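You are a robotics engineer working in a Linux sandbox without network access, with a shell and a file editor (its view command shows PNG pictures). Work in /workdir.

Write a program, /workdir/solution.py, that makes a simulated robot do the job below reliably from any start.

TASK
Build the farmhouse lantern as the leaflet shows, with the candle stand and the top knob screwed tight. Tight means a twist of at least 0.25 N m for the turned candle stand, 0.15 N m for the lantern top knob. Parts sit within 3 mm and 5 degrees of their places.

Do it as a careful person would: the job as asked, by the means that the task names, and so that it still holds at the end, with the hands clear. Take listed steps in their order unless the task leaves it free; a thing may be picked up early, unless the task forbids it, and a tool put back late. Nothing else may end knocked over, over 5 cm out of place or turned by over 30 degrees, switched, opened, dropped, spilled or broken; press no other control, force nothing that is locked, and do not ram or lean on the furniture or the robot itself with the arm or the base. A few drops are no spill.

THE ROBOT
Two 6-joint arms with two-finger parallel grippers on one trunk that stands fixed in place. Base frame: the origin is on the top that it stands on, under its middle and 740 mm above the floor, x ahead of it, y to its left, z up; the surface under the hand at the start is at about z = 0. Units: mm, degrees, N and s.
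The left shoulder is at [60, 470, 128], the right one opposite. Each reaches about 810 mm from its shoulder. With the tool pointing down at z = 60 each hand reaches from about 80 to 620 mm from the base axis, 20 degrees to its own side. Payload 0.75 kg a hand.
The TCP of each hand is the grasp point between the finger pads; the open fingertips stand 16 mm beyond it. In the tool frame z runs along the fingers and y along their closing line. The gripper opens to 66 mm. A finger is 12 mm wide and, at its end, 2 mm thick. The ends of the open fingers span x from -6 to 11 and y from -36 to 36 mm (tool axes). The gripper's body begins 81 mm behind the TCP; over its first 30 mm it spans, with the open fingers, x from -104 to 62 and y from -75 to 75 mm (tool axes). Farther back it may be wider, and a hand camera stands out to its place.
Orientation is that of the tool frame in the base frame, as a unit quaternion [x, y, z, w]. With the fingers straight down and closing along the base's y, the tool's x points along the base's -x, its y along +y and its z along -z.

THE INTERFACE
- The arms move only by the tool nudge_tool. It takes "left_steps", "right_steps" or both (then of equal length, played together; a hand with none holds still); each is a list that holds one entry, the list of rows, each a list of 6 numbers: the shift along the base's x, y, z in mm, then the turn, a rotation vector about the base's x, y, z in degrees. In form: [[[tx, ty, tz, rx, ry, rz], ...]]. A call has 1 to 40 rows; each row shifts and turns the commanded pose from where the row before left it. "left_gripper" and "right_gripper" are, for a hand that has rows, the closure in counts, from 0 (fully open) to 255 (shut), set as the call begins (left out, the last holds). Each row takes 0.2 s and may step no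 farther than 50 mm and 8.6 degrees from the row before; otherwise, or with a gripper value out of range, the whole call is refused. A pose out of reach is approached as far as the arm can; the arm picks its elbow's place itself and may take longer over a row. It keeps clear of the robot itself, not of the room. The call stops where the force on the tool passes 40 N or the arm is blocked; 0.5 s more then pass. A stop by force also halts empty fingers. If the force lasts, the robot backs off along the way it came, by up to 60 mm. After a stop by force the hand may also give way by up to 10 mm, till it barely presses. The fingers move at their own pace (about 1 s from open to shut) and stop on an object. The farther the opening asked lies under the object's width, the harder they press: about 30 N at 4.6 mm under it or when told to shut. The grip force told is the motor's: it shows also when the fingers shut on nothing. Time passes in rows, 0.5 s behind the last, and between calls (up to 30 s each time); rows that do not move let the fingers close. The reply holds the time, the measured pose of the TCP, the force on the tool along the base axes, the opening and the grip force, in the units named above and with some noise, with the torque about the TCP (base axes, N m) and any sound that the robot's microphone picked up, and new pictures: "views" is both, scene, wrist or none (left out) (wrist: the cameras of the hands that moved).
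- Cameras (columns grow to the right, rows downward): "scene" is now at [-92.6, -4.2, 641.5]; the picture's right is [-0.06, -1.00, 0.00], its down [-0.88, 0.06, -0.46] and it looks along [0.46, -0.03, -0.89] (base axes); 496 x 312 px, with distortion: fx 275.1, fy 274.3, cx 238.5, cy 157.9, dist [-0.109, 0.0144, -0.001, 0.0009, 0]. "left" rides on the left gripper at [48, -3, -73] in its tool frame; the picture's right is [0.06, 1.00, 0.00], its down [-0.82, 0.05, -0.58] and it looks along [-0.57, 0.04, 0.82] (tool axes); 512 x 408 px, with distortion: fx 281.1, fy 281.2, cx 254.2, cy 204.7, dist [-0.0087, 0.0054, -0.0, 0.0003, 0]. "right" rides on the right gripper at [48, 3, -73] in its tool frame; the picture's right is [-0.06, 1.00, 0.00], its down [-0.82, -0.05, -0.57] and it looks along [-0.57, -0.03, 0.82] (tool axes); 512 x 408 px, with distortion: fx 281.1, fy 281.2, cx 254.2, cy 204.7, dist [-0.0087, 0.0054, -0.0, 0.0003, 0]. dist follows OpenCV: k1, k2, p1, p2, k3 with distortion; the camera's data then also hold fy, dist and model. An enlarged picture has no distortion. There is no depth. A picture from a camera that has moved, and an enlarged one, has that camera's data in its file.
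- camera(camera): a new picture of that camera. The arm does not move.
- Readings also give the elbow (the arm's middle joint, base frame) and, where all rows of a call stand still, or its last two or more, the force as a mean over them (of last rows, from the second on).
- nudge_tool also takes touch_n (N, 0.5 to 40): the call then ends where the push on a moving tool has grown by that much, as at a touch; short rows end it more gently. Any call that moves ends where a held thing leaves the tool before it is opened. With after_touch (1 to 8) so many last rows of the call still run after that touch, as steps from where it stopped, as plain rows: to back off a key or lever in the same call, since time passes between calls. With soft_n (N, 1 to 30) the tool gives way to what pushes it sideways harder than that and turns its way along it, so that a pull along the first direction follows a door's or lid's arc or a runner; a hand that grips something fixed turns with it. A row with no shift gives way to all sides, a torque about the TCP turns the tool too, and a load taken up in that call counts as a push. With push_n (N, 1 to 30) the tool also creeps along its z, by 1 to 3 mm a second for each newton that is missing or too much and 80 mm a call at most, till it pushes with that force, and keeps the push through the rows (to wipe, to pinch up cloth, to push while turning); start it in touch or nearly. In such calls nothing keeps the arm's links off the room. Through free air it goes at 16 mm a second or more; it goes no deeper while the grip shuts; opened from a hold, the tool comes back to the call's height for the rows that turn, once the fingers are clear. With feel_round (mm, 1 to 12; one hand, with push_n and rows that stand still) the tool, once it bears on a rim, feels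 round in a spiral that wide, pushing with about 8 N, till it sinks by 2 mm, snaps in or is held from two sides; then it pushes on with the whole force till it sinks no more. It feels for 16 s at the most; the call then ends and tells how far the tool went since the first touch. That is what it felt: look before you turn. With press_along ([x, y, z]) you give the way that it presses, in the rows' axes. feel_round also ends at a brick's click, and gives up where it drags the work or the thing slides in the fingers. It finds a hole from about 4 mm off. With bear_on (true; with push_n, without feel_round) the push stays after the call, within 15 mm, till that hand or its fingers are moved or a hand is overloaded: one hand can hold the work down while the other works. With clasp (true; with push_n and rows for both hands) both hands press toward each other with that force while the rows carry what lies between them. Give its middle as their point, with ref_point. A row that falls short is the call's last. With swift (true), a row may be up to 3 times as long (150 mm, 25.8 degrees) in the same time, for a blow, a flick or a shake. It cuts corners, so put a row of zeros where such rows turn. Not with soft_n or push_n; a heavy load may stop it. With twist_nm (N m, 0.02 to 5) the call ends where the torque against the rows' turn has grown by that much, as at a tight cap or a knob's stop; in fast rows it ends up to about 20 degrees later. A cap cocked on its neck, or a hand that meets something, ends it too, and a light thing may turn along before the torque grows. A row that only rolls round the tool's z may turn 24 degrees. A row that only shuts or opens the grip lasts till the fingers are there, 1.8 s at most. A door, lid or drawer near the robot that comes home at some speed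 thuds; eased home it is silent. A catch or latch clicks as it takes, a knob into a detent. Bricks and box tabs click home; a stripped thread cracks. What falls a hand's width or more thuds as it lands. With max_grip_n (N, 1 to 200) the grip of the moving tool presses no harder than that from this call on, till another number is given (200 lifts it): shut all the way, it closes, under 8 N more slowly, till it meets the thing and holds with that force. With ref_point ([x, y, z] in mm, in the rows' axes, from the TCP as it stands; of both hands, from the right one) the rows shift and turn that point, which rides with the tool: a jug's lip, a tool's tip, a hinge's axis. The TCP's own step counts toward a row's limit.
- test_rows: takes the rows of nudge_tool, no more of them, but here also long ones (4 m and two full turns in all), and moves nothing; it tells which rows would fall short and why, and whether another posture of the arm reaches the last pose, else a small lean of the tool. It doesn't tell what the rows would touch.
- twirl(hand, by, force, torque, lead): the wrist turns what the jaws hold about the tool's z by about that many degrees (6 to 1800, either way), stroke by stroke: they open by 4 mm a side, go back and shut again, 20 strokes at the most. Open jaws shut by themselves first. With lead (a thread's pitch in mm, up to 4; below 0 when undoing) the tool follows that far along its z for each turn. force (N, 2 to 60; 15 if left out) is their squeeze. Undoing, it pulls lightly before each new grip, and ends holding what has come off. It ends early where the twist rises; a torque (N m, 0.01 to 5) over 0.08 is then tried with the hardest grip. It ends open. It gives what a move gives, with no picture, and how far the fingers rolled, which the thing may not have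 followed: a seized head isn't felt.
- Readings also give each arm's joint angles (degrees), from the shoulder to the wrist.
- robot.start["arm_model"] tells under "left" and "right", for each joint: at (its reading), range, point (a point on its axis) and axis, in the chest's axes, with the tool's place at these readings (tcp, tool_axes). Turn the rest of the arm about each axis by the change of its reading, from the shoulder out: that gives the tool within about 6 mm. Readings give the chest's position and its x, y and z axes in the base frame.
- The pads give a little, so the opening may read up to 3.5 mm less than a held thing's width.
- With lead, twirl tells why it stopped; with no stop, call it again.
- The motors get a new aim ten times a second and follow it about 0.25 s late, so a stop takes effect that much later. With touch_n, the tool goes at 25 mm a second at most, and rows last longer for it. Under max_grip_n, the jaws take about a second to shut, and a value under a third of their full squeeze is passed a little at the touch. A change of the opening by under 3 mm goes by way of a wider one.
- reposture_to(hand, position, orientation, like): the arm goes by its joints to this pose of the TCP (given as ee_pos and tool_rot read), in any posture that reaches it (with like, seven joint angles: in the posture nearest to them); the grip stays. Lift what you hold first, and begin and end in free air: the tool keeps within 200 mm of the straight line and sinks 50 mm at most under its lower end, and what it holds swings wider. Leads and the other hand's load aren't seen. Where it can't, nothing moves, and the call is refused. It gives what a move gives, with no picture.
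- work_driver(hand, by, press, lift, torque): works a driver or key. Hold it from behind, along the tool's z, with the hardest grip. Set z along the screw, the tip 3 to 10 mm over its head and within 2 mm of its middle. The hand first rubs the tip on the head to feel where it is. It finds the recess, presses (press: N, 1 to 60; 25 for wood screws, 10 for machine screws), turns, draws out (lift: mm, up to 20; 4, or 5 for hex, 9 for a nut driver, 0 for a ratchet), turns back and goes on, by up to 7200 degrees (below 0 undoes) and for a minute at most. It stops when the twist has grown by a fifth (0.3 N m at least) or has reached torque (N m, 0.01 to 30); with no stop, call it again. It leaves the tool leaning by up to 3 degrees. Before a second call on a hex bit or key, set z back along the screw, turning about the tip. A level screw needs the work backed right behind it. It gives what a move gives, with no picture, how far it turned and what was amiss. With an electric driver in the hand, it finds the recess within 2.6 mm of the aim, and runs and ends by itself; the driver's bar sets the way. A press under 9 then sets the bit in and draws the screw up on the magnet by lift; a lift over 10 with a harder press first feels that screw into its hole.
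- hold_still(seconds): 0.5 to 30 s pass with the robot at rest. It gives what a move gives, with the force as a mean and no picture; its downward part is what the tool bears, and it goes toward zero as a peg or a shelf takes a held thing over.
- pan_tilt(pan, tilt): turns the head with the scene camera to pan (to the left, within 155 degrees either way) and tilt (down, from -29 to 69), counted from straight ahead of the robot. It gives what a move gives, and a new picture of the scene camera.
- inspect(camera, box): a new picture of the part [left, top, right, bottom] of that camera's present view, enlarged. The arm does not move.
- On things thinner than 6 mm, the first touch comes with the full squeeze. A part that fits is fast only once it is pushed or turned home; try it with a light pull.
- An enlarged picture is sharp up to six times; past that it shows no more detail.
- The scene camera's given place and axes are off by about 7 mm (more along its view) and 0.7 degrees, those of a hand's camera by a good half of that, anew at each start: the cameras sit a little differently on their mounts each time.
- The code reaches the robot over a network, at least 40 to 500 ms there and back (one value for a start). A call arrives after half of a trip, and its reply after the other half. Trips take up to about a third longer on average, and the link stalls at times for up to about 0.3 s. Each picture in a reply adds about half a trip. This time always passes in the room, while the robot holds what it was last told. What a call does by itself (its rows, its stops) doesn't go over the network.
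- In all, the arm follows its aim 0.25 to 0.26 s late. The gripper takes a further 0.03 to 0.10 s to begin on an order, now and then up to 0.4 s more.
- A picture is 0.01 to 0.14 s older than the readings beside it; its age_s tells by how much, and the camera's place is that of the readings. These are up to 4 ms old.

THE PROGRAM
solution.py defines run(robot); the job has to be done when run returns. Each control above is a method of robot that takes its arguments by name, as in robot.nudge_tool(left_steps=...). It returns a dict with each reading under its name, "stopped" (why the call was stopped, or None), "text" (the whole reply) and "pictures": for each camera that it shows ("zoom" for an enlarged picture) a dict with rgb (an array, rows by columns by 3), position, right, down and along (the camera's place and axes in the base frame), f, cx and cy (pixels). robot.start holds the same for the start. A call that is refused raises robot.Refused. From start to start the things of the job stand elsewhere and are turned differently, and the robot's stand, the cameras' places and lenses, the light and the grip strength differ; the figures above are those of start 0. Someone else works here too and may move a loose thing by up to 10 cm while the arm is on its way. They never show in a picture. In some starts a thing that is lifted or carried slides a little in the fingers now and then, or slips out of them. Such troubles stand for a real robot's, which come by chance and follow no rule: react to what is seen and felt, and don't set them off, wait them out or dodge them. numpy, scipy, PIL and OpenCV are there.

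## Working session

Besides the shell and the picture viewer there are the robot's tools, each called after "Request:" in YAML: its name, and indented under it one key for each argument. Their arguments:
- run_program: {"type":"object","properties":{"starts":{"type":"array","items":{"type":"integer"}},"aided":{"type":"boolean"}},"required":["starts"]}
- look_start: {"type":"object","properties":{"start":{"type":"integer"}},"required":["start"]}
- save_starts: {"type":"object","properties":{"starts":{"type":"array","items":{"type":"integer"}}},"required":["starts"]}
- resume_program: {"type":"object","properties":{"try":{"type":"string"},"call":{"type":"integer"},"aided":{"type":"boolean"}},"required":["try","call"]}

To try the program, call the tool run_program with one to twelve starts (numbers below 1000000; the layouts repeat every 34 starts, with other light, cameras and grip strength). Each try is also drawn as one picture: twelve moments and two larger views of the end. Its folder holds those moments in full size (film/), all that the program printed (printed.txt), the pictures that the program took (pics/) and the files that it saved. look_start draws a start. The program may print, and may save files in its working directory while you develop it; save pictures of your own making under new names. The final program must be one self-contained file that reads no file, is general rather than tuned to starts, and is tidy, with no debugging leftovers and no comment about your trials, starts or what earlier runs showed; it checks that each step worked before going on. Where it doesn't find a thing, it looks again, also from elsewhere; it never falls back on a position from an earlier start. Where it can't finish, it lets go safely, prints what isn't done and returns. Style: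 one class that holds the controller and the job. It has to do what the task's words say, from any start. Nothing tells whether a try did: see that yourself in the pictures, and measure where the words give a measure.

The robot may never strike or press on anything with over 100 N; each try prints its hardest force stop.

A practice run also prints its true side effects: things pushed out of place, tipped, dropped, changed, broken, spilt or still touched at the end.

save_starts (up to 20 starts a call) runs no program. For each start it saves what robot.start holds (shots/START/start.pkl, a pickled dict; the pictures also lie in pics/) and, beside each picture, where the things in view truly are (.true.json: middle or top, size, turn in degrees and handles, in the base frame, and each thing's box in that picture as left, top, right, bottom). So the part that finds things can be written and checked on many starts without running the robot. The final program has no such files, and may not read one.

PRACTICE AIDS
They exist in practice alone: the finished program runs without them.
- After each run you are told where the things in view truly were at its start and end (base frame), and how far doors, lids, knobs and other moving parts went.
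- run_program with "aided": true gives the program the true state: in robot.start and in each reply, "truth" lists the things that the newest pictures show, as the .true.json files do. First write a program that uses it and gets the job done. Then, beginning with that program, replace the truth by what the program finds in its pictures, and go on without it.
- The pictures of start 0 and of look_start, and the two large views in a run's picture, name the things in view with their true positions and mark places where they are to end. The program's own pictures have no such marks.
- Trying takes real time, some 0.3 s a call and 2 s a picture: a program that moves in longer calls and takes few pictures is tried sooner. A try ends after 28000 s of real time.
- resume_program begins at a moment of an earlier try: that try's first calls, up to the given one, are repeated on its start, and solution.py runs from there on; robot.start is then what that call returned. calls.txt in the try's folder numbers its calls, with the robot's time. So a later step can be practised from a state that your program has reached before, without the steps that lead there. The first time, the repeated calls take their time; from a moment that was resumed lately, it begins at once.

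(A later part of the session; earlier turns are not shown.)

```bash
cd /workdir && ls -la . src dev runs && wc -l src/*.py
```

```text
.:
total 40
drwxr-xr-x  8 agent agent 4096 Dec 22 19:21 .
drwxr-xr-x 22 root  root  4096 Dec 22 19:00 ..
drwxr-xr-x  3 agent agent 4096 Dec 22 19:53 dev
drwxr-xr-x  2 agent agent 4096 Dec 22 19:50 pics
drwxr-xr-x 19 agent agent 4096 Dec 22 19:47 runs
drwxr-xr-x 19 agent agent 4096 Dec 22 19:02 shots
-rw-r--r--  1 agent agent  474 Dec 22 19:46 solution.py
drwxr-xr-x  2 agent agent 4096 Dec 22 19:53 src
drwxr-xr-x  3 agent agent 4096 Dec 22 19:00 start0

dev:
total 164
drwxr-xr-x 3 agent agent  4096 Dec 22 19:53 .
drwxr-xr-x 8 agent agent  4096 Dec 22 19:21 ..
drwxr-xr-x 2 agent agent  4096 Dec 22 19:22 __pycache__
-rw-r--r-- 1 agent agent  1218 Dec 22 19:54 a.txt
-rw-r--r-- 1 agent agent  1541 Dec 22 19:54 b.txt
-rw-r--r-- 1 agent agent  2590 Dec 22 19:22 base.py
-rw-r--r-- 1 agent agent  1528 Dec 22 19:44 c1.py
-rw-r--r-- 1 agent agent  1440 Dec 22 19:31 c2.py
-rw-r--r-- 1 agent agent   965 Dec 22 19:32 c3.py
-rw-r--r-- 1 agent agent   485 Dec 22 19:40 c4.py
-rw-r--r-- 1 agent agent   393 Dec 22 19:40 c5.py
-rw-r--r-- 1 agent agent 53256 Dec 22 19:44 cal.pkl
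-rw-r--r-- 1 agent agent  1327 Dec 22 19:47 d1.py
-rw-r--r-- 1 agent agent  2026 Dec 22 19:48 d2.py
-rw-r--r-- 1 agent agent  2293 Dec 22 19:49 d3.py
-rw-r--r-- 1 agent agent  2282 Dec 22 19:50 d4.py
-rw-r--r-- 1 agent agent  1810 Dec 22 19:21 g1.py
-rw-r--r-- 1 agent agent  1704 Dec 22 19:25 g2.py
-rw-r--r-- 1 agent agent  2675 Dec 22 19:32 g3.py
-rw-r--r-- 1 agent agent  2299 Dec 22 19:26 g4.py
-rw-r--r-- 1 agent agent  3013 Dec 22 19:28 g5.py
-rw-r--r-- 1 agent agent  1143 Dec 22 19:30 g6.py
-rw-r--r-- 1 agent agent   491 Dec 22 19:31 g7.py
-rw-r--r-- 1 agent agent  4100 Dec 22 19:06 kin.py
-rw-r--r-- 1 agent agent  3672 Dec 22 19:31 lib.py
-rw-r--r-- 1 agent agent  1068 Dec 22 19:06 mont.py
-rw-r--r-- 1 agent agent   920 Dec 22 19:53 t1.py

runs:
total 76
drwxr-xr-x 19 agent agent 4096 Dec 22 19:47 .
drwxr-xr-x  8 agent agent 4096 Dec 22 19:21 ..
drwxr-xr-x  4 agent agent 4096 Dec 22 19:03 002_start0
drwxr-xr-x  4 agent agent 4096 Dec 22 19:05 003_start0
drwxr-xr-x  4 agent agent 4096 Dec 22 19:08 004_start0
drwxr-xr-x  4 agent agent 4096 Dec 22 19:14 005_start0
drwxr-xr-x  4 agent agent 4096 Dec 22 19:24 006_start2
drwxr-xr-x  4 agent agent 4096 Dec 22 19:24 006_start9
drwxr-xr-x  4 agent agent 4096 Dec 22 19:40 007_start9
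drwxr-xr-x  4 agent agent 4096 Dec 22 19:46 008_start0
drwxr-xr-x  4 agent agent 4096 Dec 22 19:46 008_start1
drwxr-xr-x  4 agent agent 4096 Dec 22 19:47 008_start11
drwxr-xr-x  4 agent agent 4096 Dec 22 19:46 008_start14
drwxr-xr-x  4 agent agent 4096 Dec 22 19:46 008_start3
drwxr-xr-x  4 agent agent 4096 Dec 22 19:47 008_start4
drwxr-xr-x  4 agent agent 4096 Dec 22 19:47 008_start5
drwxr-xr-x  4 agent agent 4096 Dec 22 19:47 008_start6
drwxr-xr-x  4 agent agent 4096 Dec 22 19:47 008_start7
drwxr-xr-x  4 agent agent 4096 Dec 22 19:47 008_start8

src:
total 72
drwxr-xr-x 2 agent agent  4096 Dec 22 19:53 .
drwxr-xr-x 8 agent agent  4096 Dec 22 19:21 ..
-rw-r--r-- 1 agent agent 10352 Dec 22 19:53 a_geom.py
-rw-r--r-- 1 agent agent  5381 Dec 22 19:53 b_parts.py
-rw-r--r-- 1 agent agent 14167 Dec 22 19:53 c_vis.py
-rw-r--r-- 1 agent agent  7941 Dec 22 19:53 d_arm.py
-rw-r--r-- 1 agent agent 20081 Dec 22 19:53 e_job.py
  234 src/a_geom.py
  106 src/b_parts.py
  272 src/c_vis.py
  132 src/d_arm.py
  359 src/e_job.py
 1103 total
```

```bash
cd /workdir && cat src/a_geom.py src/b_parts.py
```

```text
"""Builds the farmhouse lantern with two arms, guided by edge models of its parts."""
import functools
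import itertools

import cv2
import numpy as np
from scipy.optimize import least_squares
from scipy.sparse.csgraph import dijkstra
from scipy.spatial import ConvexHull
from scipy.spatial.transform import Rotation

UP = np.array([0.0, 0.0, 1.0])
SIGHT = 30  # gaps wider than this are not told apart


# ---------------------------------------------------------------- rigid motions (mm, degrees)

def unit(v):
    v = np.asarray(v, float)
    return v / np.maximum(np.linalg.norm(v, axis=-1, keepdims=True), 1e-12)


def turn(vector):
    return cv2.Rodrigues(np.radians(np.asarray(vector, float)))[0]


def turn_of(rotation):
    return Rotation.from_matrix(rotation).as_rotvec(degrees=True)


def spin(axis, angle):
    """The rotation about one of the three axes; a stack of them for a stack of angles."""
    cos, sin = np.cos(np.radians(angle)), np.sin(np.radians(angle))
    i, j = (axis + 1) % 3, (axis + 2) % 3
    rotation = np.zeros(np.shape(angle) + (3, 3))
    rotation[..., axis, axis] = 1
    rotation[..., i, i] = rotation[..., j, j] = cos
    rotation[..., j, i], rotation[..., i, j] = sin, -sin
    return rotation


rot_x, rot_y, rot_z = (functools.partial(spin, axis) for axis in range(3))
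inverse = np.linalg.inv


def frame(origin=(0, 0, 0), rotation=np.eye(3)):
    pose = np.zeros(np.broadcast_shapes(np.shape(origin)[:-1], rotation.shape[:-2]) + (4, 4))
    pose[..., :3, :3], pose[..., :3, 3], pose[..., 3, 3] = rotation, origin, 1
    return pose


def apply(pose, points):
    origin = pose[:3, 3] if pose.ndim == 2 else pose[..., None, :3, 3]
    return np.asarray(points, float) @ np.swapaxes(pose[..., :3, :3], -1, -2) + origin


def shifted(pose, shift):
    return frame(pose[..., :3, 3] + shift, pose[..., :3, :3])


def stepped(pose, step):
    """The pose after a shift and a turn about its own origin, both in the outer axes."""
    return frame(pose[..., :3, 3] + step[:3], turn(step[3:]) @ pose[..., :3, :3])


def step_between(start, end):
    return np.r_[end[:3, 3] - start[:3, 3], turn_of(end[:3, :3] @ start[:3, :3].T)]


def heading_of(vector):
    return np.degrees(np.arctan2(vector[1], vector[0]))


def level(angle):
    return np.array([np.cos(np.radians(angle)), np.sin(np.radians(angle)), 0.0])


def wrapped(angle, period=360.0):
    return (angle + period / 2) % period - period / 2


def lean_of(pose):
    return np.degrees(np.arccos(np.clip(pose[2, 2], -1, 1)))


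# ---------------------------------------------------------------- shapes

class Lathe:
    """A body of revolution about z. The profile (r, z) runs anticlockwise round its section;
    a third entry marks a corner that shows as a ring."""

    def __init__(self, profile, clear=False, pitch=2.0):
        self.profile = np.array([p[:2] for p in profile], float)
        self.sharp = np.array([len(p) > 2 for p in profile])
        self.clear = clear
        self.radius, self.top = self.profile.max(axis=0)
        self.bottom = self.profile[:, 1].min()
        self.middle = UP * (self.top + self.bottom) / 2
        self.corners = np.vstack([polygon(r * np.cos(np.pi / 16), 16, z) for r, z in self.profile])
        along = np.roll(self.profile, -1, axis=0) - self.profile
        self.normals = unit(np.c_[along[:, 1], -along[:, 0]])
        counts = np.where(self.profile[:, 0] > 0, np.clip(6.3 * self.profile[:, 0] / pitch, 16, 72), 0).astype(int)
        self.ring = np.repeat(np.arange(len(counts)), counts)
        self.ring_angle = np.concatenate([(np.arange(n) + 0.5) * 2 * np.pi / max(n, 1) for n in counts])
        counts = np.maximum(np.linalg.norm(along, axis=1) / pitch, 1).astype(int)
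        self.side = np.repeat(np.arange(len(counts)), counts)
        self.side_share = np.concatenate([(np.arange(n) + 0.5) / n for n in counts])[:, None]
        outline = np.round((self.profile - [0, self.bottom - SIGHT]) * 4).astype(np.int32)
        section = np.zeros(outline.max(axis=0)[::-1] + 4 * SIGHT, np.uint8)
        cv2.fillPoly(section, [outline], 1)
        self.field = (cv2.distanceTransform(1 - section, cv2.DIST_L2, 5) - cv2.distanceTransform(section, cv2.DIST_L2, 5)) / 4

    def cloud(self):
        return skin([self.corners], 10.0)

    def edges(self, eye):
        """Points and tangents of the rings and the outline as seen from the eye, and which of them count."""
        r, z = self.profile[self.ring].T
        cos, sin = np.cos(self.ring_angle), np.sin(self.ring_angle)
        radial = eye[0] * cos + eye[1] * sin - r
        after, before = self.normals[self.ring], self.normals[self.ring - 1]
        faces_after = after[:, 0] * radial + after[:, 1] * (eye[2] - z) > 0
        faces_before = before[:, 0] * radial + before[:, 1] * (eye[2] - z) > 0
        shows = np.where(self.sharp[self.ring], faces_after | faces_before, faces_after != faces_before)
        points, tangents, valid = [np.c_[r * cos, r * sin, z]], [np.c_[-sin, cos, 0 * z]], [shows]
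        start, end = self.profile[self.side], np.roll(self.profile, -1, axis=0)[self.side]
        r, z = (start + self.side_share * (end - start)).T
        nr, nz = self.normals[self.side].T
        grazing = (nr * r + nz * (z - eye[2])) / ((nr + 1e-9) * max(np.hypot(eye[0], eye[1]), 1e-6))
        for sign in (1, -1):
            angle = np.arctan2(eye[1], eye[0]) + sign * np.arccos(np.clip(grazing, -1, 1))
            cos, sin = np.cos(angle), np.sin(angle)
            points.append(np.c_[r * cos, r * sin, z])
            tangents.append(np.c_[-nz * cos, -nz * sin, nr])
            valid.append((np.abs(grazing) < 0.97) & ((np.abs(nr) if self.clear else nr) > 0.1))
        return np.vstack(points), np.vstack(tangents), np.concatenate(valid)

    def hides(self, points, eye):
        hidden = np.zeros(len(points), bool)
        if self.clear:
            return hidden
        rays = unit(eye - points)
        size = np.hypot(self.radius, (self.top - self.bottom) / 2)
        nearest = ((self.middle - points) * rays).sum(axis=1)
        near = np.flatnonzero(np.linalg.norm(points + rays * nearest[:, None] - self.middle, axis=1) < size)
        reach = np.maximum(nearest[near, None] + np.arange(-size, size, 1.0), 0)
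        probes = points[near, None] + rays[near, None] * reach[..., None]
        hidden[near] = ((self.distance(probes) < -0.6) & (reach > 0.5)).any(axis=1)
        return hidden

    def distance(self, points):
        rows = np.clip((points[..., 2] - self.bottom + SIGHT) * 4 + 0.5, 0, self.field.shape[0] - 1).astype(int)
        columns = np.minimum(np.hypot(points[..., 0], points[..., 1]) * 4 + 0.5, self.field.shape[1] - 1).astype(int)
        return self.field[rows, columns]


class Solid:
    """Convex pieces, given by their corners, with the straight edges that show and any turned pieces."""

    def __init__(self, pieces, lines=(), turned=(), pitch=3.0, margin=-0.3):
        self.margin = margin
        self.pieces = list(pieces)
        self.corners = np.vstack(self.pieces + [piece.corners for piece in turned])
        self.middle = np.vstack(self.pieces).mean(axis=0)
        self.hulls = [np.unique(ConvexHull(piece).equations.round(6), axis=0) for piece in pieces]
        self.turned = list(turned)
        self.lines = np.array(lines, float).reshape(-1, 2, 3)
        counts = np.maximum(np.linalg.norm(self.lines[:, 1] - self.lines[:, 0], axis=1) / pitch, 1).astype(int)
        self.line = np.repeat(np.arange(len(counts)), counts)
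        self.share = np.array([(i + 0.5) / n for n in counts for i in range(n)]).reshape(-1, 1)

    def edges(self, eye):
        start, end = self.lines[self.line, 0], self.lines[self.line, 1]
        sets = [(start + self.share * (end - start), unit(end - start), np.ones(len(start), bool))]
        sets += [piece.edges(eye) for piece in self.turned]
        return tuple(np.concatenate(column) for column in zip(*sets))

    def cloud(self):
        return skin(self.pieces + [piece.corners for piece in self.turned], 10.0)

    def hides(self, points, eye):
        hidden = np.zeros(len(points), bool)
        for planes in self.hulls:
            if (planes[:, :3] @ eye + planes[:, 3]).max() < 5:
                continue
            outside = points @ planes[:, :3].T + planes[:, 3] - self.margin
            rate = (eye - points) @ planes[:, :3].T
            crossing = -outside / np.where(np.abs(rate) < 1e-9, 1e-9, rate)
            enter = np.where(rate < 0, crossing, 0).max(axis=1)
            hidden |= np.maximum(enter, 0) < np.where(rate < 0, 1, crossing).min(axis=1)
        for piece in self.turned:
            hidden |= piece.hides(points, eye)
        return hidden

    def distance(self, points):
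        gaps = [(points @ planes[:, :3].T + planes[:, 3]).max(axis=1) for planes in self.hulls]
        return np.min(gaps + [piece.distance(points) for piece in self.turned], axis=0)


def skin(pieces, pitch):
    """Points about a pitch apart all over the hulls of convex pieces."""
    points = [piece[ConvexHull(piece).vertices] for piece in pieces]
    for piece in pieces:
        for triangle in piece[ConvexHull(piece).simplices]:
            n = int(np.linalg.norm(triangle - np.roll(triangle, 1, axis=0), axis=1).max() / pitch) + 1
            points.append(np.array([(i, j, n - i - j) for i in range(n + 1) for j in range(n + 1 - i)]) / n @ triangle)
    corners, points = np.vstack(points[:len(pieces)]), np.vstack(points)
    return np.vstack([thinned(corners, 2.0), thinned(points, pitch)])


def thinned(points, pitch):
    return points[np.unique(np.round(points / pitch), axis=0, return_index=True)[1]]


def box(xs, ys, zs):
    return np.array(list(itertools.product(xs, ys, zs)), float)


def polygon(apothem, sides, z, middle=(0, 0)):
    return np.array([level((i + 0.5) * 360 / sides) * apothem / np.cos(np.pi / sides) + [*middle, z]
                     for i in range(sides)])


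def loop(corners):
    return list(zip(corners, np.roll(corners, -1, axis=0)))


def prism(apothem, sides, height):
    """The corners and the edges of a regular prism that stands on z = 0."""
    low, high = polygon(apothem, sides, 0), polygon(apothem, sides, height)
    return np.vstack([low, high]), loop(low) + loop(high) + list(zip(low, high))


# ---------------------------------------------------------------- the parts and the hand

RING = "ring"
TRAY_BED = 4.0
FLOOR_TOP, STUD_TOP, MORTISE_RADIUS = 26.0, 40.0, 74.0
BLOCK_TOP, ROD_TOP = 19.0, 68.0
RIB_HEIGHTS = [0, 24, 40, 56, 72, 90, 110, 130, 155, 181.8, 187.2]
RIB_MIDDLES = [0, 0, -0.9, -3.8, -7.9, -13.5, -21.0, -29.6, -41.7, -56, -56]


def rectangle(x, half_x, half_y, z):
    return box([x - half_x, x + half_x], [-half_y, half_y], [z])[[0, 1, 3, 2]]


def bolt(foot, top):
    return Lathe([(0, foot), (4, foot, RING), (4, top - 1), (3, top, RING), (0, top)])


def floor_shape():
    corners, lines = prism(95, 8, FLOOR_TOP)
    for angle in (0, 90, 180, 270):
        lines += loop(rectangle(MORTISE_RADIUS, 6.7, 8.7, FLOOR_TOP - 1.1) @ rot_z(angle).T)
    return Solid([corners - (corners[:, 2:] > 0) * UP], lines, [bolt(FLOOR_TOP, STUD_TOP)])


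def block_shape():
    corners, lines = prism(29, 4, BLOCK_TOP)
    return Solid([corners], lines, [bolt(BLOCK_TOP, ROD_TOP)], pitch=2.0)


def rib_shape():
    """A rib stands on its foot at the origin and bends toward -x."""
    body = [rectangle(0, 4.9, 6.6, 0), rectangle(0, 6.2, 8, 1.4)]
    body += [rectangle(x, 6.2, 8, z) for x, z in zip(RIB_MIDDLES[1:], RIB_HEIGHTS[1:])]
    tenon = [rectangle(RIB_MIDDLES[-1], half, half, z) for half, z in ((5.45, 187), (5.45, 194), (2.5, 200))]
    pieces, lines = [], loop(body[0]) + loop(body[-1]) + loop(tenon[-1])
    for sections in (body, tenon):
        for low, high in zip(sections, sections[1:]):
            pieces.append(np.vstack([low, high]))
            lines += list(zip(low, high))
    return Solid(pieces, lines)


def tray_shape():
    """Its long side runs along x."""
    rims = [box([s * 147, s * 155], [-135, 135], [0, 14]) for s in (1, -1)]
    rims += [box([-155, 155], [s * 127, s * 135], [0, 14]) for s in (1, -1)]
    lines = [([s * 153.6, -115, 14], [s * 153.6, 115, 14]) for s in (1, -1)]
    lines += [([-135, s * 134, 14], [135, s * 134, 14]) for s in (1, -1)]
    return Solid(rims + [box([-150, 150], [-130, 130], [0, TRAY_BED])], lines, pitch=6.0)


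def leaflet_shape():
    """It stands on its lower edge, along y, and leans back toward +x."""
    face = np.array([[0, -210, 2], [0, 210, 2], [150, 210, 265], [150, -210, 265]], float)
    return Solid([np.vstack([face, box([0, 193], [-210, 210], [0])])], loop(face), pitch=6.0)


SHAPES = {
    "tray": tray_shape(),
    "leaflet": leaflet_shape(),
    "pole": Lathe([(0, 0), (58, 0), (58, 700), (0, 700)]),
    "plinth": Solid([np.vstack([polygon(112, 8, 0), polygon(112, 8, 25)]),
                     np.vstack([polygon(75, 8, 0), polygon(75, 8, 170)])]),
    "floor": floor_shape(),
    "block": block_shape(),
    "rib": rib_shape(),
    "dish": Lathe([(4.5, 0, RING), (43, 0), (44.6, 1.5, RING), (46, 16, RING), (43, 16, RING), (40.4, 3.2, RING),
                   (4.5, 3.2, RING)], clear=True),
    "stand": Lathe([(0, 12), (4.3, 12), (4.3, 0, RING), (26, 0, RING), (26, 4.9), (21.4, 10), (13.6, 14.4), (11.3, 19),
                    (11.3, 25), (12.7, 30.2), (29, 40, RING), (29, 54, RING), (26.4, 54, RING), (26.4, 46.3, RING),
                    (18.2, 46.3, RING), (18.2, 40, RING), (0, 40)]),
    "votive": Lathe([(0, 0), (15.5, 0), (17, 1.1), (17, 42, RING), (14.5, 42, RING), (14.5, 39.6), (2, 39.6),
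                     (3.8, 44.5), (2.4, 52), (0, 57)]),
    "chimney": Lathe([(22.1, 0, RING), (24.5, 0, RING), (24.5, 62, RING), (22.1, 62, RING)], clear=True),
    "roof": Lathe([(4.5, 0), (41.5, 0, RING), (41.5, 3, RING), (12, 3, RING), (12, 18, RING), (4.5, 18, RING)]),
    "ring": Lathe([(21 + 6.3 * np.cos(a), 7 + 6.3 * np.sin(a)) for a in np.radians(np.arange(-90, 270, 30))]),
    "bead": Lathe([(4.5, 0, RING), (6.9, 0.8), (10.2, 3), (11.95, 6.3), (12.5, 10), (11.95, 13.7), (10.2, 17),
                   (6.9, 19.2), (4.5, 20, RING)], pitch=1.5),
    "knob": Lathe([(0, 10), (4.2, 10), (4.2, 0, RING), (13.6, 0, RING), (13.6, 3.9, RING), (11.6, 5), (8.6, 8), (9.7, 12),
                   (12.8, 16), (15.55, 20), (15.55, 28), (14.05, 32), (9.9, 36), (5.2, 38.8), (0, 40)], pitch=1.5),
}


@functools.lru_cache(maxsize=None)
def hand_shape(opening):
    """The hand in the tool frame: two fingers, their carriages, the rail, the motor, the camera and a bracket."""
    inner = opening / 2
    finger = np.vstack([box([-2, 9], [inner, inner + 2.7], [15.5]), box([-21, 22], [inner + 4, inner + 22], [-30]),
                        box([-31, 30], [inner + 7, inner + 30], [-58])])
    carriage = box([-31, 30], [inner + 7, inner + 30], [-81, -58])
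    body = [box([-24, 24], [-64, 64], [-112, -81]), box([-36, 24], [-32, 32], [-215, -112]),
            box([24, 62], [-16, 16], [-102, -68]), box([-112, -24], [-25, 25], [-132, -80])]
    return Solid([piece * [1, side, 1] for piece in (finger, carriage) for side in (1, -1)] + body, margin=1.0)


def finger_edges(opening):
    """The edges of the fingers that their own camera sees."""
    lines = []
    for side in (1, -1):
        tip, heel, outer_tip, back, outer_back = (
            np.array([x, side * (opening / 2 + y), z]) for x, y, z in
            ((-1.1, 0, 15.3), (8.45, 0, 15.3), (8.45, 2.7, 15.3), (-21.35, 5.65, -40.3), (18, 21.2, -30.3)))
        lines += [(tip, back), (tip, heel), (outer_tip, outer_back)]
    return Solid([box([-1, 1], [-1, 1], [-200, -199])], lines, pitch=1.5)
```

```bash
cd /workdir && cat src/c_vis.py src/d_arm.py
```

```text
# ---------------------------------------------------------------- seeing

class Node:
    """Something with a pose: a part, a hand or a camera. It rides on its parent."""

    def __init__(self, name, pose, shape=None, parent=None):
        self.name, self.local, self.shape, self.parent = name, pose, shape, parent

    @property
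    def pose(self):
        return self.local if self.parent is None else self.parent.pose @ self.local

    @pose.setter
    def pose(self, pose):
        self.local = pose if self.parent is None else inverse(self.parent.pose) @ pose

    @property
    def place(self):
        return self.pose[:3, 3]

    @property
    def size(self):
        return np.linalg.norm(self.shape.corners - self.shape.middle, axis=1).max()

    def may_hide(self, middle, size, eye):
        """Whether the node comes near the lines of sight to a ball of that size."""
        own = apply(self.pose, self.shape.middle) - eye
        share = np.clip(own @ (middle - eye) / np.sum((middle - eye) ** 2), 0, 1)
        return np.linalg.norm(own - share * (middle - eye)) < self.size + size

    def attach(self, parent):
        pose, self.parent = self.pose, parent
        self.pose = pose

    def chain(self):
        return [self] + ([] if self.parent is None else self.parent.chain())


class View:
    """A picture without distortion, and the camera that took it."""

    def __init__(self, picture, camera):
        self.camera = camera
        self.f, self.middle = picture["f"], np.array([picture["cx"], picture["cy"]])
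        self.rgb = np.ascontiguousarray(picture["rgb"])
        self.size = np.array(self.rgb.shape[1::-1])
        self.image = cv2.GaussianBlur(np.sqrt(self.rgb.astype(np.float32) + 8) * 20, (0, 0), 0.8)
        self._strengths = None

    def project(self, points):
        local = apply(inverse(self.camera.pose), points)
        depth = np.maximum(local[..., 2], 1.0)
        return local[..., :2] / depth[..., None] * self.f + self.middle, depth

    def rays(self, pixels):
        pixels = np.atleast_2d(pixels)
        return np.c_[(pixels - self.middle) / self.f, np.ones(len(pixels))] @ self.camera.pose[:3, :3].T

    def on_plane(self, pixels, height):
        rays = self.rays(pixels)
        return self.camera.place + rays * ((height - self.camera.place[2]) / rays[:, 2:])

    def inside(self, pixels, margin=3):
        return np.all((pixels >= margin) & (pixels <= self.size - 1 - margin), axis=-1)

    def sample(self, pixels, image=None):
        pixels = pixels.astype(np.float32)
        return cv2.remap(self.image if image is None else image, pixels[..., 0], pixels[..., 1],
                         cv2.INTER_LINEAR, borderMode=cv2.BORDER_REPLICATE)

    def silhouette(self, body, margin=0):
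        """The pixels that the body's convex hull covers, widened by the margin."""
        mask = np.zeros(self.size[::-1], np.uint8)
        hull = cv2.convexHull(np.round(self.project(apply(body.pose, body.shape.corners))[0]).astype(np.int32))
        cv2.fillConvexPoly(mask, hull, 1)
        if margin:
            cv2.polylines(mask, [hull], True, int(margin > 0), 2 * abs(margin))
        return mask > 0

    def blank(self, body):
        """Takes the edges that a body accounts for out of further searches."""
        mask = self.silhouette(body, 2)
        for strength in self.strengths():
            strength[mask] = 0

    def strengths(self):
        """For each of twelve directions, how clearly an edge runs across it, from 0 to 1."""
        if self._strengths is None:
            gx, gy = (cv2.Sobel(self.image, cv2.CV_32F, *d, scale=1 / 8) for d in ((1, 0), (0, 1)))
            xx, xy, yy = (cv2.GaussianBlur((a * b).sum(axis=2), (0, 0), 0.7) for a, b in ((gx, gx), (gx, gy), (gy, gy)))
            size = np.sqrt(xx + yy)
            ridge = size / (size + 1.0 + cv2.GaussianBlur(size, (0, 0), 5.0))
            self._strengths = []
            for angle in np.arange(12) * np.pi / 12:
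                c, s = np.float32(np.cos(angle)), np.float32(np.sin(angle))
                share = (c * c * xx + 2 * c * s * xy + s * s * yy) / (xx + yy + 1e-6)
                self._strengths.append(ridge * (share ** 4 - 0.27))
        return self._strengths


class Outline:
    """The edges of a body that one view should show, and the edges found near them."""

    def __init__(self, view, body, others=()):
        self.view, self.body = view, body
        pose, eye = body.pose, view.camera.place
        own_eye = apply(inverse(pose), eye)
        points, tangents, valid = body.shape.edges(own_eye)
        pixels, depth = view.project(apply(pose, points))
        valid = valid & view.inside(pixels) & (depth > 15)
        valid &= np.linalg.norm(np.cross(tangents, unit(own_eye - points)), axis=1) > 0.25
        index = np.flatnonzero(valid)
        index = index[~body.shape.hides(points[index], own_eye)]
        middle, size = apply(pose, body.shape.middle), body.size
        for other in others:
            if other is not body and len(index) and other.may_hide(middle, size, eye):
                into = inverse(other.pose)
                index = index[~other.shape.hides(apply(into @ pose, points[index]), apply(into, eye))]
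        self.index, self.points = index, points[index]
        along = view.project(apply(pose, self.points + 0.1 * tangents[index]))[0] - pixels[index]
        self.normals = unit(along[:, ::-1] * [1, -1])
        self.pixels, self.scale = pixels[index], view.f / depth[index]
        self.found = self.quality = None

    def scores(self, low, high):
        """The mean edge strength under the outline for each whole-pixel shift from low to high."""
        strengths, size = self.view.strengths(), np.subtract(high, low) + 1
        total = np.zeros(size[::-1], np.float32)
        bins = np.round(np.arctan2(self.normals[:, 1], self.normals[:, 0]) * 12 / np.pi).astype(int) % 12
        width, height = self.view.size
        for (u, v), b in zip((np.round(self.pixels).astype(int) + low).tolist(), bins.tolist()):
            u0, v0, u1, v1 = max(u, 0), max(v, 0), min(u + size[0], width), min(v + size[1], height)
            if u1 > u0 and v1 > v0:
                total[v0 - v:v1 - v, u0 - u:u1 - u] += strengths[b][v0:v1, u0:u1]
        return total / max(len(bins), 1)

    def snap(self, reach):
        """Takes the shift within reach (mm) that best lays the outline on the picture's edges."""
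        span = int(np.clip(reach * np.median(self.scale), 2, 150))
        scores = self.scores((-span, -span), (span, span))
        grid = np.arange(-span, span + 1) / span
        scores *= 1 - 0.12 * (grid[None] ** 2 + grid[:, None] ** 2)
        shift = np.array(np.unravel_index(scores.argmax(), scores.shape)[::-1]) - span
        self.found = ((self.pixels + shift) * self.normals).sum(axis=1)[:, None]
        self.quality = np.ones_like(self.found)

    def search(self, reach):
        """Finds up to three edges across each point of the outline, within reach (mm)."""
        span = np.clip(reach * np.median(self.scale), 2.5, 40)
        across = np.arange(-span - 1, span + 1.01, 0.5)
        line = self.pixels[:, None] + across[:, None] * self.normals[:, None]
        sideways = self.normals[:, None, ::-1] * [1, -1]
        colours = sum(self.view.sample(line + k * sideways) for k in (-2.4, -1.2, 0, 1.2, 2.4)) / 5
        slope = np.linalg.norm(colours[:, 2:] - colours[:, :-2], axis=2)
        left, middle, right = slope[:, :-2], slope[:, 1:-1], slope[:, 2:]
        peaks = np.where((middle > left) & (middle >= right) & self.view.inside(line[:, 2:-2], 1), middle, 0)
        offsets = across[2:-2] + 0.25 * (right - left) / np.maximum(2 * middle - left - right, 1e-6)
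        best = np.argsort(-peaks, axis=1)[:, :3]
        peaks = np.take_along_axis(peaks, best, axis=1)
        self.found = (self.pixels * self.normals).sum(axis=1)[:, None] + np.take_along_axis(offsets, best, axis=1)
        self.quality = peaks ** 2 / (peaks ** 2 + 1.0) * np.sqrt(peaks / (peaks[:, :1] + 1e-6))

    def misses(self, width):
        """How far (mm) each point lies from its likeliest edge, and how much that edge counts."""
        pixels = self.view.project(apply(self.body.pose, self.points))[0]
        misses = (self.found - (pixels * self.normals).sum(axis=1)[:, None]) / self.scale[:, None]
        spread = np.maximum(width, 0.8 / self.scale)[:, None]
        weights = self.quality / (1 + (misses / spread) ** 2) ** 2
        rows, best = np.arange(len(misses)), weights.argmax(axis=1)
        return misses[rows, best], weights[rows, best]

    def gradients(self):
        """The points in the room, and for each the way in which a move changes its miss."""
        points, camera = apply(self.body.pose, self.points), self.view.camera.pose
        local = apply(inverse(camera), points)
        inward = -(self.normals * local[:, :2]).sum(axis=1) / local[:, 2]
        return points, np.c_[self.normals, inward] @ camera[:3, :3].T

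    @property
    def strength(self):
        return float(self.scores((-1, -1), (1, 1)).max()) if len(self.points) else 0.0

    @property
    def support(self):
        """The share of the outline that lies on edges of the picture."""
        if self.found is None or not len(self.points):
            return 0.0
        return float(np.mean(self.misses(0.5)[1] > 0.3))


def fit(pairs, free, others=(), reach=0.0, widths=(2.5, 1.2, 0.6, 0.35)):
    """Moves the free nodes till the bodies' outlines lie on the edges in their views.

    pairs holds (view, body); free gives for each node how far its pose may be off, as six standard deviations
    along and about the base axes; reach (mm) is how far to search at first. Returns the outlines."""
    nodes = list(free)
    start = {node: node.local for node in nodes}
    stiffness = np.concatenate([1 / np.square(np.asarray(free[node], float)) for node in nodes])
    outlines = []
    for width in ((None,) if reach else ()) + tuple(widths):
        outlines = [Outline(view, body, others) for view, body in pairs]
        usable = [outline for outline in outlines if len(outline.points) >= 6]
        for outline in usable:
            outline.snap(reach) if width is None else outline.search(2 * width)
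        for _ in range(4):
            drift = np.concatenate([step_between(node.pose @ inverse(node.local) @ start[node], node.pose)
                                    for node in nodes])
            matrix, vector = np.diag(stiffness), -stiffness * drift
            for outline in usable:
                misses, weights = outline.misses(1e3 if width is None else width)
                points, ways = outline.gradients()
                rows = np.zeros((len(points), 6 * len(nodes)))
                for i, node in enumerate(nodes):
                    sign = (node in outline.body.chain()) - (node in outline.view.camera.chain())
                    rows[:, 6 * i:6 * i + 6] = sign * np.c_[ways, np.radians(np.cross(points - node.place, ways))]
                noise = 0.12 ** 2 + (0.4 / outline.scale) ** 2 + (3.0 if width is None else width / 3) ** 2
                weights = weights / noise * min(1.0, 60 / len(points))
                matrix += (rows.T * weights) @ rows
                vector += rows.T @ (weights * misses)
            steps = np.linalg.solve(matrix, vector).reshape(-1, 6)
            for node, step in sorted(zip(nodes, steps), key=lambda item: -len(item[0].chain())):
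                node.pose = stepped(node.pose, step)
    return outlines



def overhead(pictures, camera, f=640.0):
    """Joins pictures of the scene camera into one view that looks straight down from where it stands."""
    down = Node(camera.name, frame(camera.place, np.array([[0.0, -1, 0], [-1, 0, 0], [0, 0, -1]])))
    down.attach(camera)
    middle, size = np.array([1.2, 1.35]) * f, (int(2.4 * f), int(1.3 * f))
    total = np.zeros(size[::-1] + (4,), np.float32)
    for picture in pictures:
        rows, columns = (np.minimum(np.arange(n), np.arange(n)[::-1]) + 1.0 for n in picture["rgb"].shape[:2])
        weights = np.outer(rows, columns)[..., None]
        warp = lens(f, *middle) @ down.local[:3, :3].T @ inverse(lens(picture["f"], picture["cx"], picture["cy"]))
        total += cv2.warpPerspective(np.dstack([picture["rgb"] * weights, weights]).astype(np.float32), warp, size)
    rgb = total[..., :3] / np.maximum(total[..., 3:], 1e-3)
    return View({"rgb": rgb.astype(np.uint8), "f": f, "cx": middle[0], "cy": middle[1]}, down)


def lens(f, cx, cy):
    return np.array([[f, 0, cx], [0, f, cy], [0, 0, 1]])


def spot(view, shape, rests, area, spacing, count=6):
    """The poses in the area (x from, to, y from, to) at which a shape's outline best matches the view.

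    rests holds the poses that it may have at the origin. Returns up to count of them, well apart, best first."""
    middle = np.array([0, 0, shape.middle[2]])
    found = []
    for x, y, rest in itertools.product(np.arange(area[0] + spacing / 2, area[1] + spacing / 2, spacing),
                                        np.arange(area[2] + spacing / 2, area[3] + spacing / 2, spacing), rests):
        body = Node("guess", shifted(rest, [x, y, 0]), shape)
        anchor = apply(body.pose, middle)
        pixel = view.project(anchor)[0]
        if not view.inside(pixel, -20):
            continue
        outline = Outline(view, body)
        cell = view.project(anchor + box([-0.55 * spacing, 0.55 * spacing], [-0.55 * spacing, 0.55 * spacing], [0]))[0]
        low, high = (np.clip(np.round(corner - pixel), -150, 150).astype(int) for corner in (cell.min(0), cell.max(0)))
        scores = outline.scores(low, high) * min(1.0, len(outline.points) / 30)
        shift = np.array(np.unravel_index(scores.argmax(), scores.shape)[::-1]) + low
        found.append((scores.max(), shifted(body.pose, view.on_plane(pixel + shift, anchor[2])[0] - anchor)))
    best = []
    for _, pose in sorted(found, key=lambda item: -item[0]):
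        if all(np.linalg.norm(apply(pose, middle) - apply(other, middle)) > 12 for other in best):
            best.append(pose)
            if len(best) == count:
                break
    return best

# ---------------------------------------------------------------- the arms

def camera_pose(picture):
    left, _, right = np.linalg.svd(np.c_[picture["right"], picture["down"], picture["along"]])
    return frame(picture["position"], left @ right)


def tool(heading, tilt, roll=0.0):
    """The tool's axes when its fingers lean from straight down toward the heading."""
    return rot_z(heading) @ rot_y(180 - np.asarray(tilt)) @ rot_z(roll)


def backed(pose, distance):
    return pose @ frame([0, 0, -distance])


class Arm:
    """The kinematics of one arm, with what has been learnt of its errors, and its latest readings."""

    UPPER, FOREARM, WRIST = np.array([60.0, 0, 300]), 300.0, 199.7
    LOW, HIGH = np.array([-168, -95, 20, -165, 12, -168]), np.array([168, 62, 168, 165, 121, 168])
    PLAY = np.array([0.12, 0.55, 0.38, 0.3, 0.2, 0.2])  # how far a joint's aim has to lead it against friction
    # the errors: six of the joints, then the hand's on the wrist, then the arm's place in the scene camera's world
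    ERRORS = np.r_[np.zeros(8), 2.0, np.zeros(6)]
    ERROR_SPREAD = np.array([1, 1, 1.2, 2.5, 2, 2.5, 1, 1, 1, 0.3, 0.3, 0.01, 8, 8, 1])

    def __init__(self, name, start):
        side = 1 if name == "left" else -1
        self.name, self.side, self.shoulder = name, side, np.array([60.0, 470 * side, 128])
        self.errors, self.bias = self.ERRORS.copy(), np.zeros(6)
        self.hand, self.load = Node(name, np.eye(4)), None
        self.read(start)
        self.aim = self.joints
        self.lens = start["pictures"][name]
        self.camera = Node(name, inverse(self.links(self.joints)[2]) @ camera_pose(self.lens), parent=self.hand)
        self.home = self.reading_for(frame([230, 520 * side, 330], tool(0, 10)))

    def read(self, reply):
        joints = np.delete(reply[f"{self.name}_joint angles"], 2) * [-self.side, 1, 1, -self.side, 1, -self.side]
        places = self.links(joints + np.vstack([np.zeros(6), np.eye(6) * 0.01]))[2][:, :3, 3]
        slopes = (places[1:] - places[0]) / 0.01
        self.joints = joints + slopes @ np.linalg.solve(slopes.T @ slopes + np.eye(3) * 2,
                                                        reply[f"{self.name}_ee_pos"] - places[0])
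        self.opening, self.squeeze = reply[f"{self.name}_grip_width"], reply[f"{self.name}_gripper_force"]
        self.force, self.torque = (np.array(reply[f"{self.name}_{key}"]) for key in ("contact_force", "torque"))
        self.hand.pose, self.hand.shape = self.pose_at(self.joints), hand_shape(round(self.opening))

    def links(self, joints):
        """The elbow, the wrist and the tool's pose as the robot reckons them."""
        waist, shoulder, elbow, twist, bend, roll = np.moveaxis(joints, -1, 0)
        upper = rot_z(waist) @ rot_y(shoulder)
        fore = upper @ rot_y(elbow - 90)
        axes = fore @ rot_x(twist) @ rot_y(bend) @ rot_x(roll) @ rot_y(90)
        middle = self.shoulder + upper @ self.UPPER
        wrist = middle + self.FOREARM * fore[..., 0]
        return middle, wrist, frame(wrist + self.WRIST * axes[..., 2], axes)

    def reading_for(self, pose):
        """The joint angles for a pose as the robot reckons it; NaN where it is out of reach."""
        x, y, z = np.moveaxis(pose[..., :3, 3] - self.WRIST * pose[..., :3, 2] - self.shoulder, -1, 0)
        upper, radial = np.linalg.norm(self.UPPER), np.hypot(x, y)
        span = np.hypot(radial, z)
        span = np.where((span < upper + self.FOREARM - 8) & (radial > 100), span, np.nan)
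        crook = np.arctan2(self.UPPER[0], self.UPPER[2])
        shoulder = np.arctan2(radial, z) - crook - np.arccos((upper ** 2 + span ** 2 - self.FOREARM ** 2) / (2 * upper * span))
        elbow = np.pi + crook - np.arccos((upper ** 2 + self.FOREARM ** 2 - span ** 2) / (2 * upper * self.FOREARM))
        waist, shoulder, elbow = np.degrees([np.arctan2(y, x), shoulder, elbow])
        rest = rot_y(90 - shoulder - elbow) @ rot_z(-waist) @ pose[..., :3, :3] @ rot_y(-90)
        twist, bend, roll = np.degrees([np.arctan2(rest[..., 1, 0], -rest[..., 2, 0]),
                                        np.arccos(np.clip(rest[..., 0, 0], -1, 1)),
                                        np.arctan2(rest[..., 0, 1], rest[..., 0, 2])])
        return np.stack([waist, shoulder, elbow, twist, bend, roll], axis=-1)

    def pose_at(self, joints):
        """Where the hand truly is at these readings."""
        pose = self.links(joints + self.errors[:6])[2] @ stepped(np.eye(4), self.errors[6:12])
        return stepped(shifted(pose, self.errors[12:]), self.bias)

    def joints_for(self, pose):
        """The readings at which the hand truly has the pose."""
        pose = shifted(stepped(pose, -self.bias), -self.errors[12:]) @ inverse(stepped(np.eye(4), self.errors[6:12]))
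        return self.reading_for(pose) - self.errors[:6]

    def strain(self, joints):
        """How awkward postures are: 0 at ease, infinite where the arm cannot take them."""
        _, _, elbow, twist, bend, roll = np.moveaxis(joints, -1, 0)
        excess = np.maximum([(70 - elbow) / 17, (35 - bend) / 12, (bend - 100) / 12, (np.abs(twist) - 45) / 60,
                             (np.abs(roll) - 90) / 50], 0)
        within = ((joints > self.LOW) & (joints < self.HIGH)).all(axis=-1)
        return np.where(within, (excess ** 2).sum(axis=0), np.inf)

    def rows(self, path):
        """The rows that lead the joints along a path, ahead of their friction, and then leave them at rest."""
        lead, last, aims = np.zeros(6), self.aim, [self.aim]
        for joints in path:
            lead = np.clip(lead + 4 * (joints - last), -self.PLAY, self.PLAY)
            aims.append(joints + lead)
            last = joints
        poses = self.links(np.array(aims + [aims[-1], aims[-1], last]))[2]
        return np.array([step_between(start, end) for start, end in zip(poses, poses[1:])])

    def paced(self, corners, speed):
        """Postures, one for each row, along straight lines between corners; the arm starts and stops softly."""
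        fine = np.vstack([np.linspace(a, b, 12, endpoint=False) for a, b in zip(corners, corners[1:])] + [corners[-1]])
        poses = self.links(fine)[2]
        steps = np.array([step_between(a, b) for a, b in zip(poses, poses[1:])])
        lengths = np.max([np.linalg.norm(steps[:, :3], axis=1) / 32, np.linalg.norm(steps[:, 3:], axis=1) / 5.8,
                          np.abs(np.diff(fine, axis=0)).max(axis=1) / 8], axis=0)
        along = np.r_[0, np.cumsum(lengths + 1e-9)] / speed
        count = int(along[-1] + 2.5)
        pace = np.minimum(np.minimum(np.arange(count) + 0.5, np.arange(count)[::-1] + 0.3) / 2, 1)
        marks = np.cumsum(pace) / pace.sum() * along[-1]
        return np.stack([np.interp(marks, along, column) for column in fine.T], axis=1)

    def line(self, start, end):
        """Postures on the straight way between two poses of the hand."""
        step = step_between(start, end)
        count = int(max(np.linalg.norm(step[:3]) / 15, np.linalg.norm(step[3:]) / 5)) + 2
        return self.joints_for(np.array([stepped(start, step * share) for share in np.linspace(0, 1, count)]))

    def body_points(self, joints, opening, carrying):
        """Points all over the hand, its load and the links at each posture, and the room that each needs."""
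        hand = hand_shape(round(opening)).cloud
        spare = [np.clip((8 - hand[:, 2]) * 0.06, 0, 5)]
        if carrying and self.load:
            hand = np.vstack([hand, apply(self.load.local, self.load.shape.cloud)])
            spare.append(np.zeros(len(self.load.shape.cloud)))
        elbow, wrist, _ = self.links(joints)
        shares = np.linspace(0, 1, 11)[:, None]
        links = [elbow[:, None] + shares * (end - elbow)[:, None] for end in (wrist, (elbow + self.shoulder) / 2)]
        return np.hstack([apply(self.pose_at(joints), hand)] + links), np.concatenate(spare + [np.full(22, 30.0)])
```

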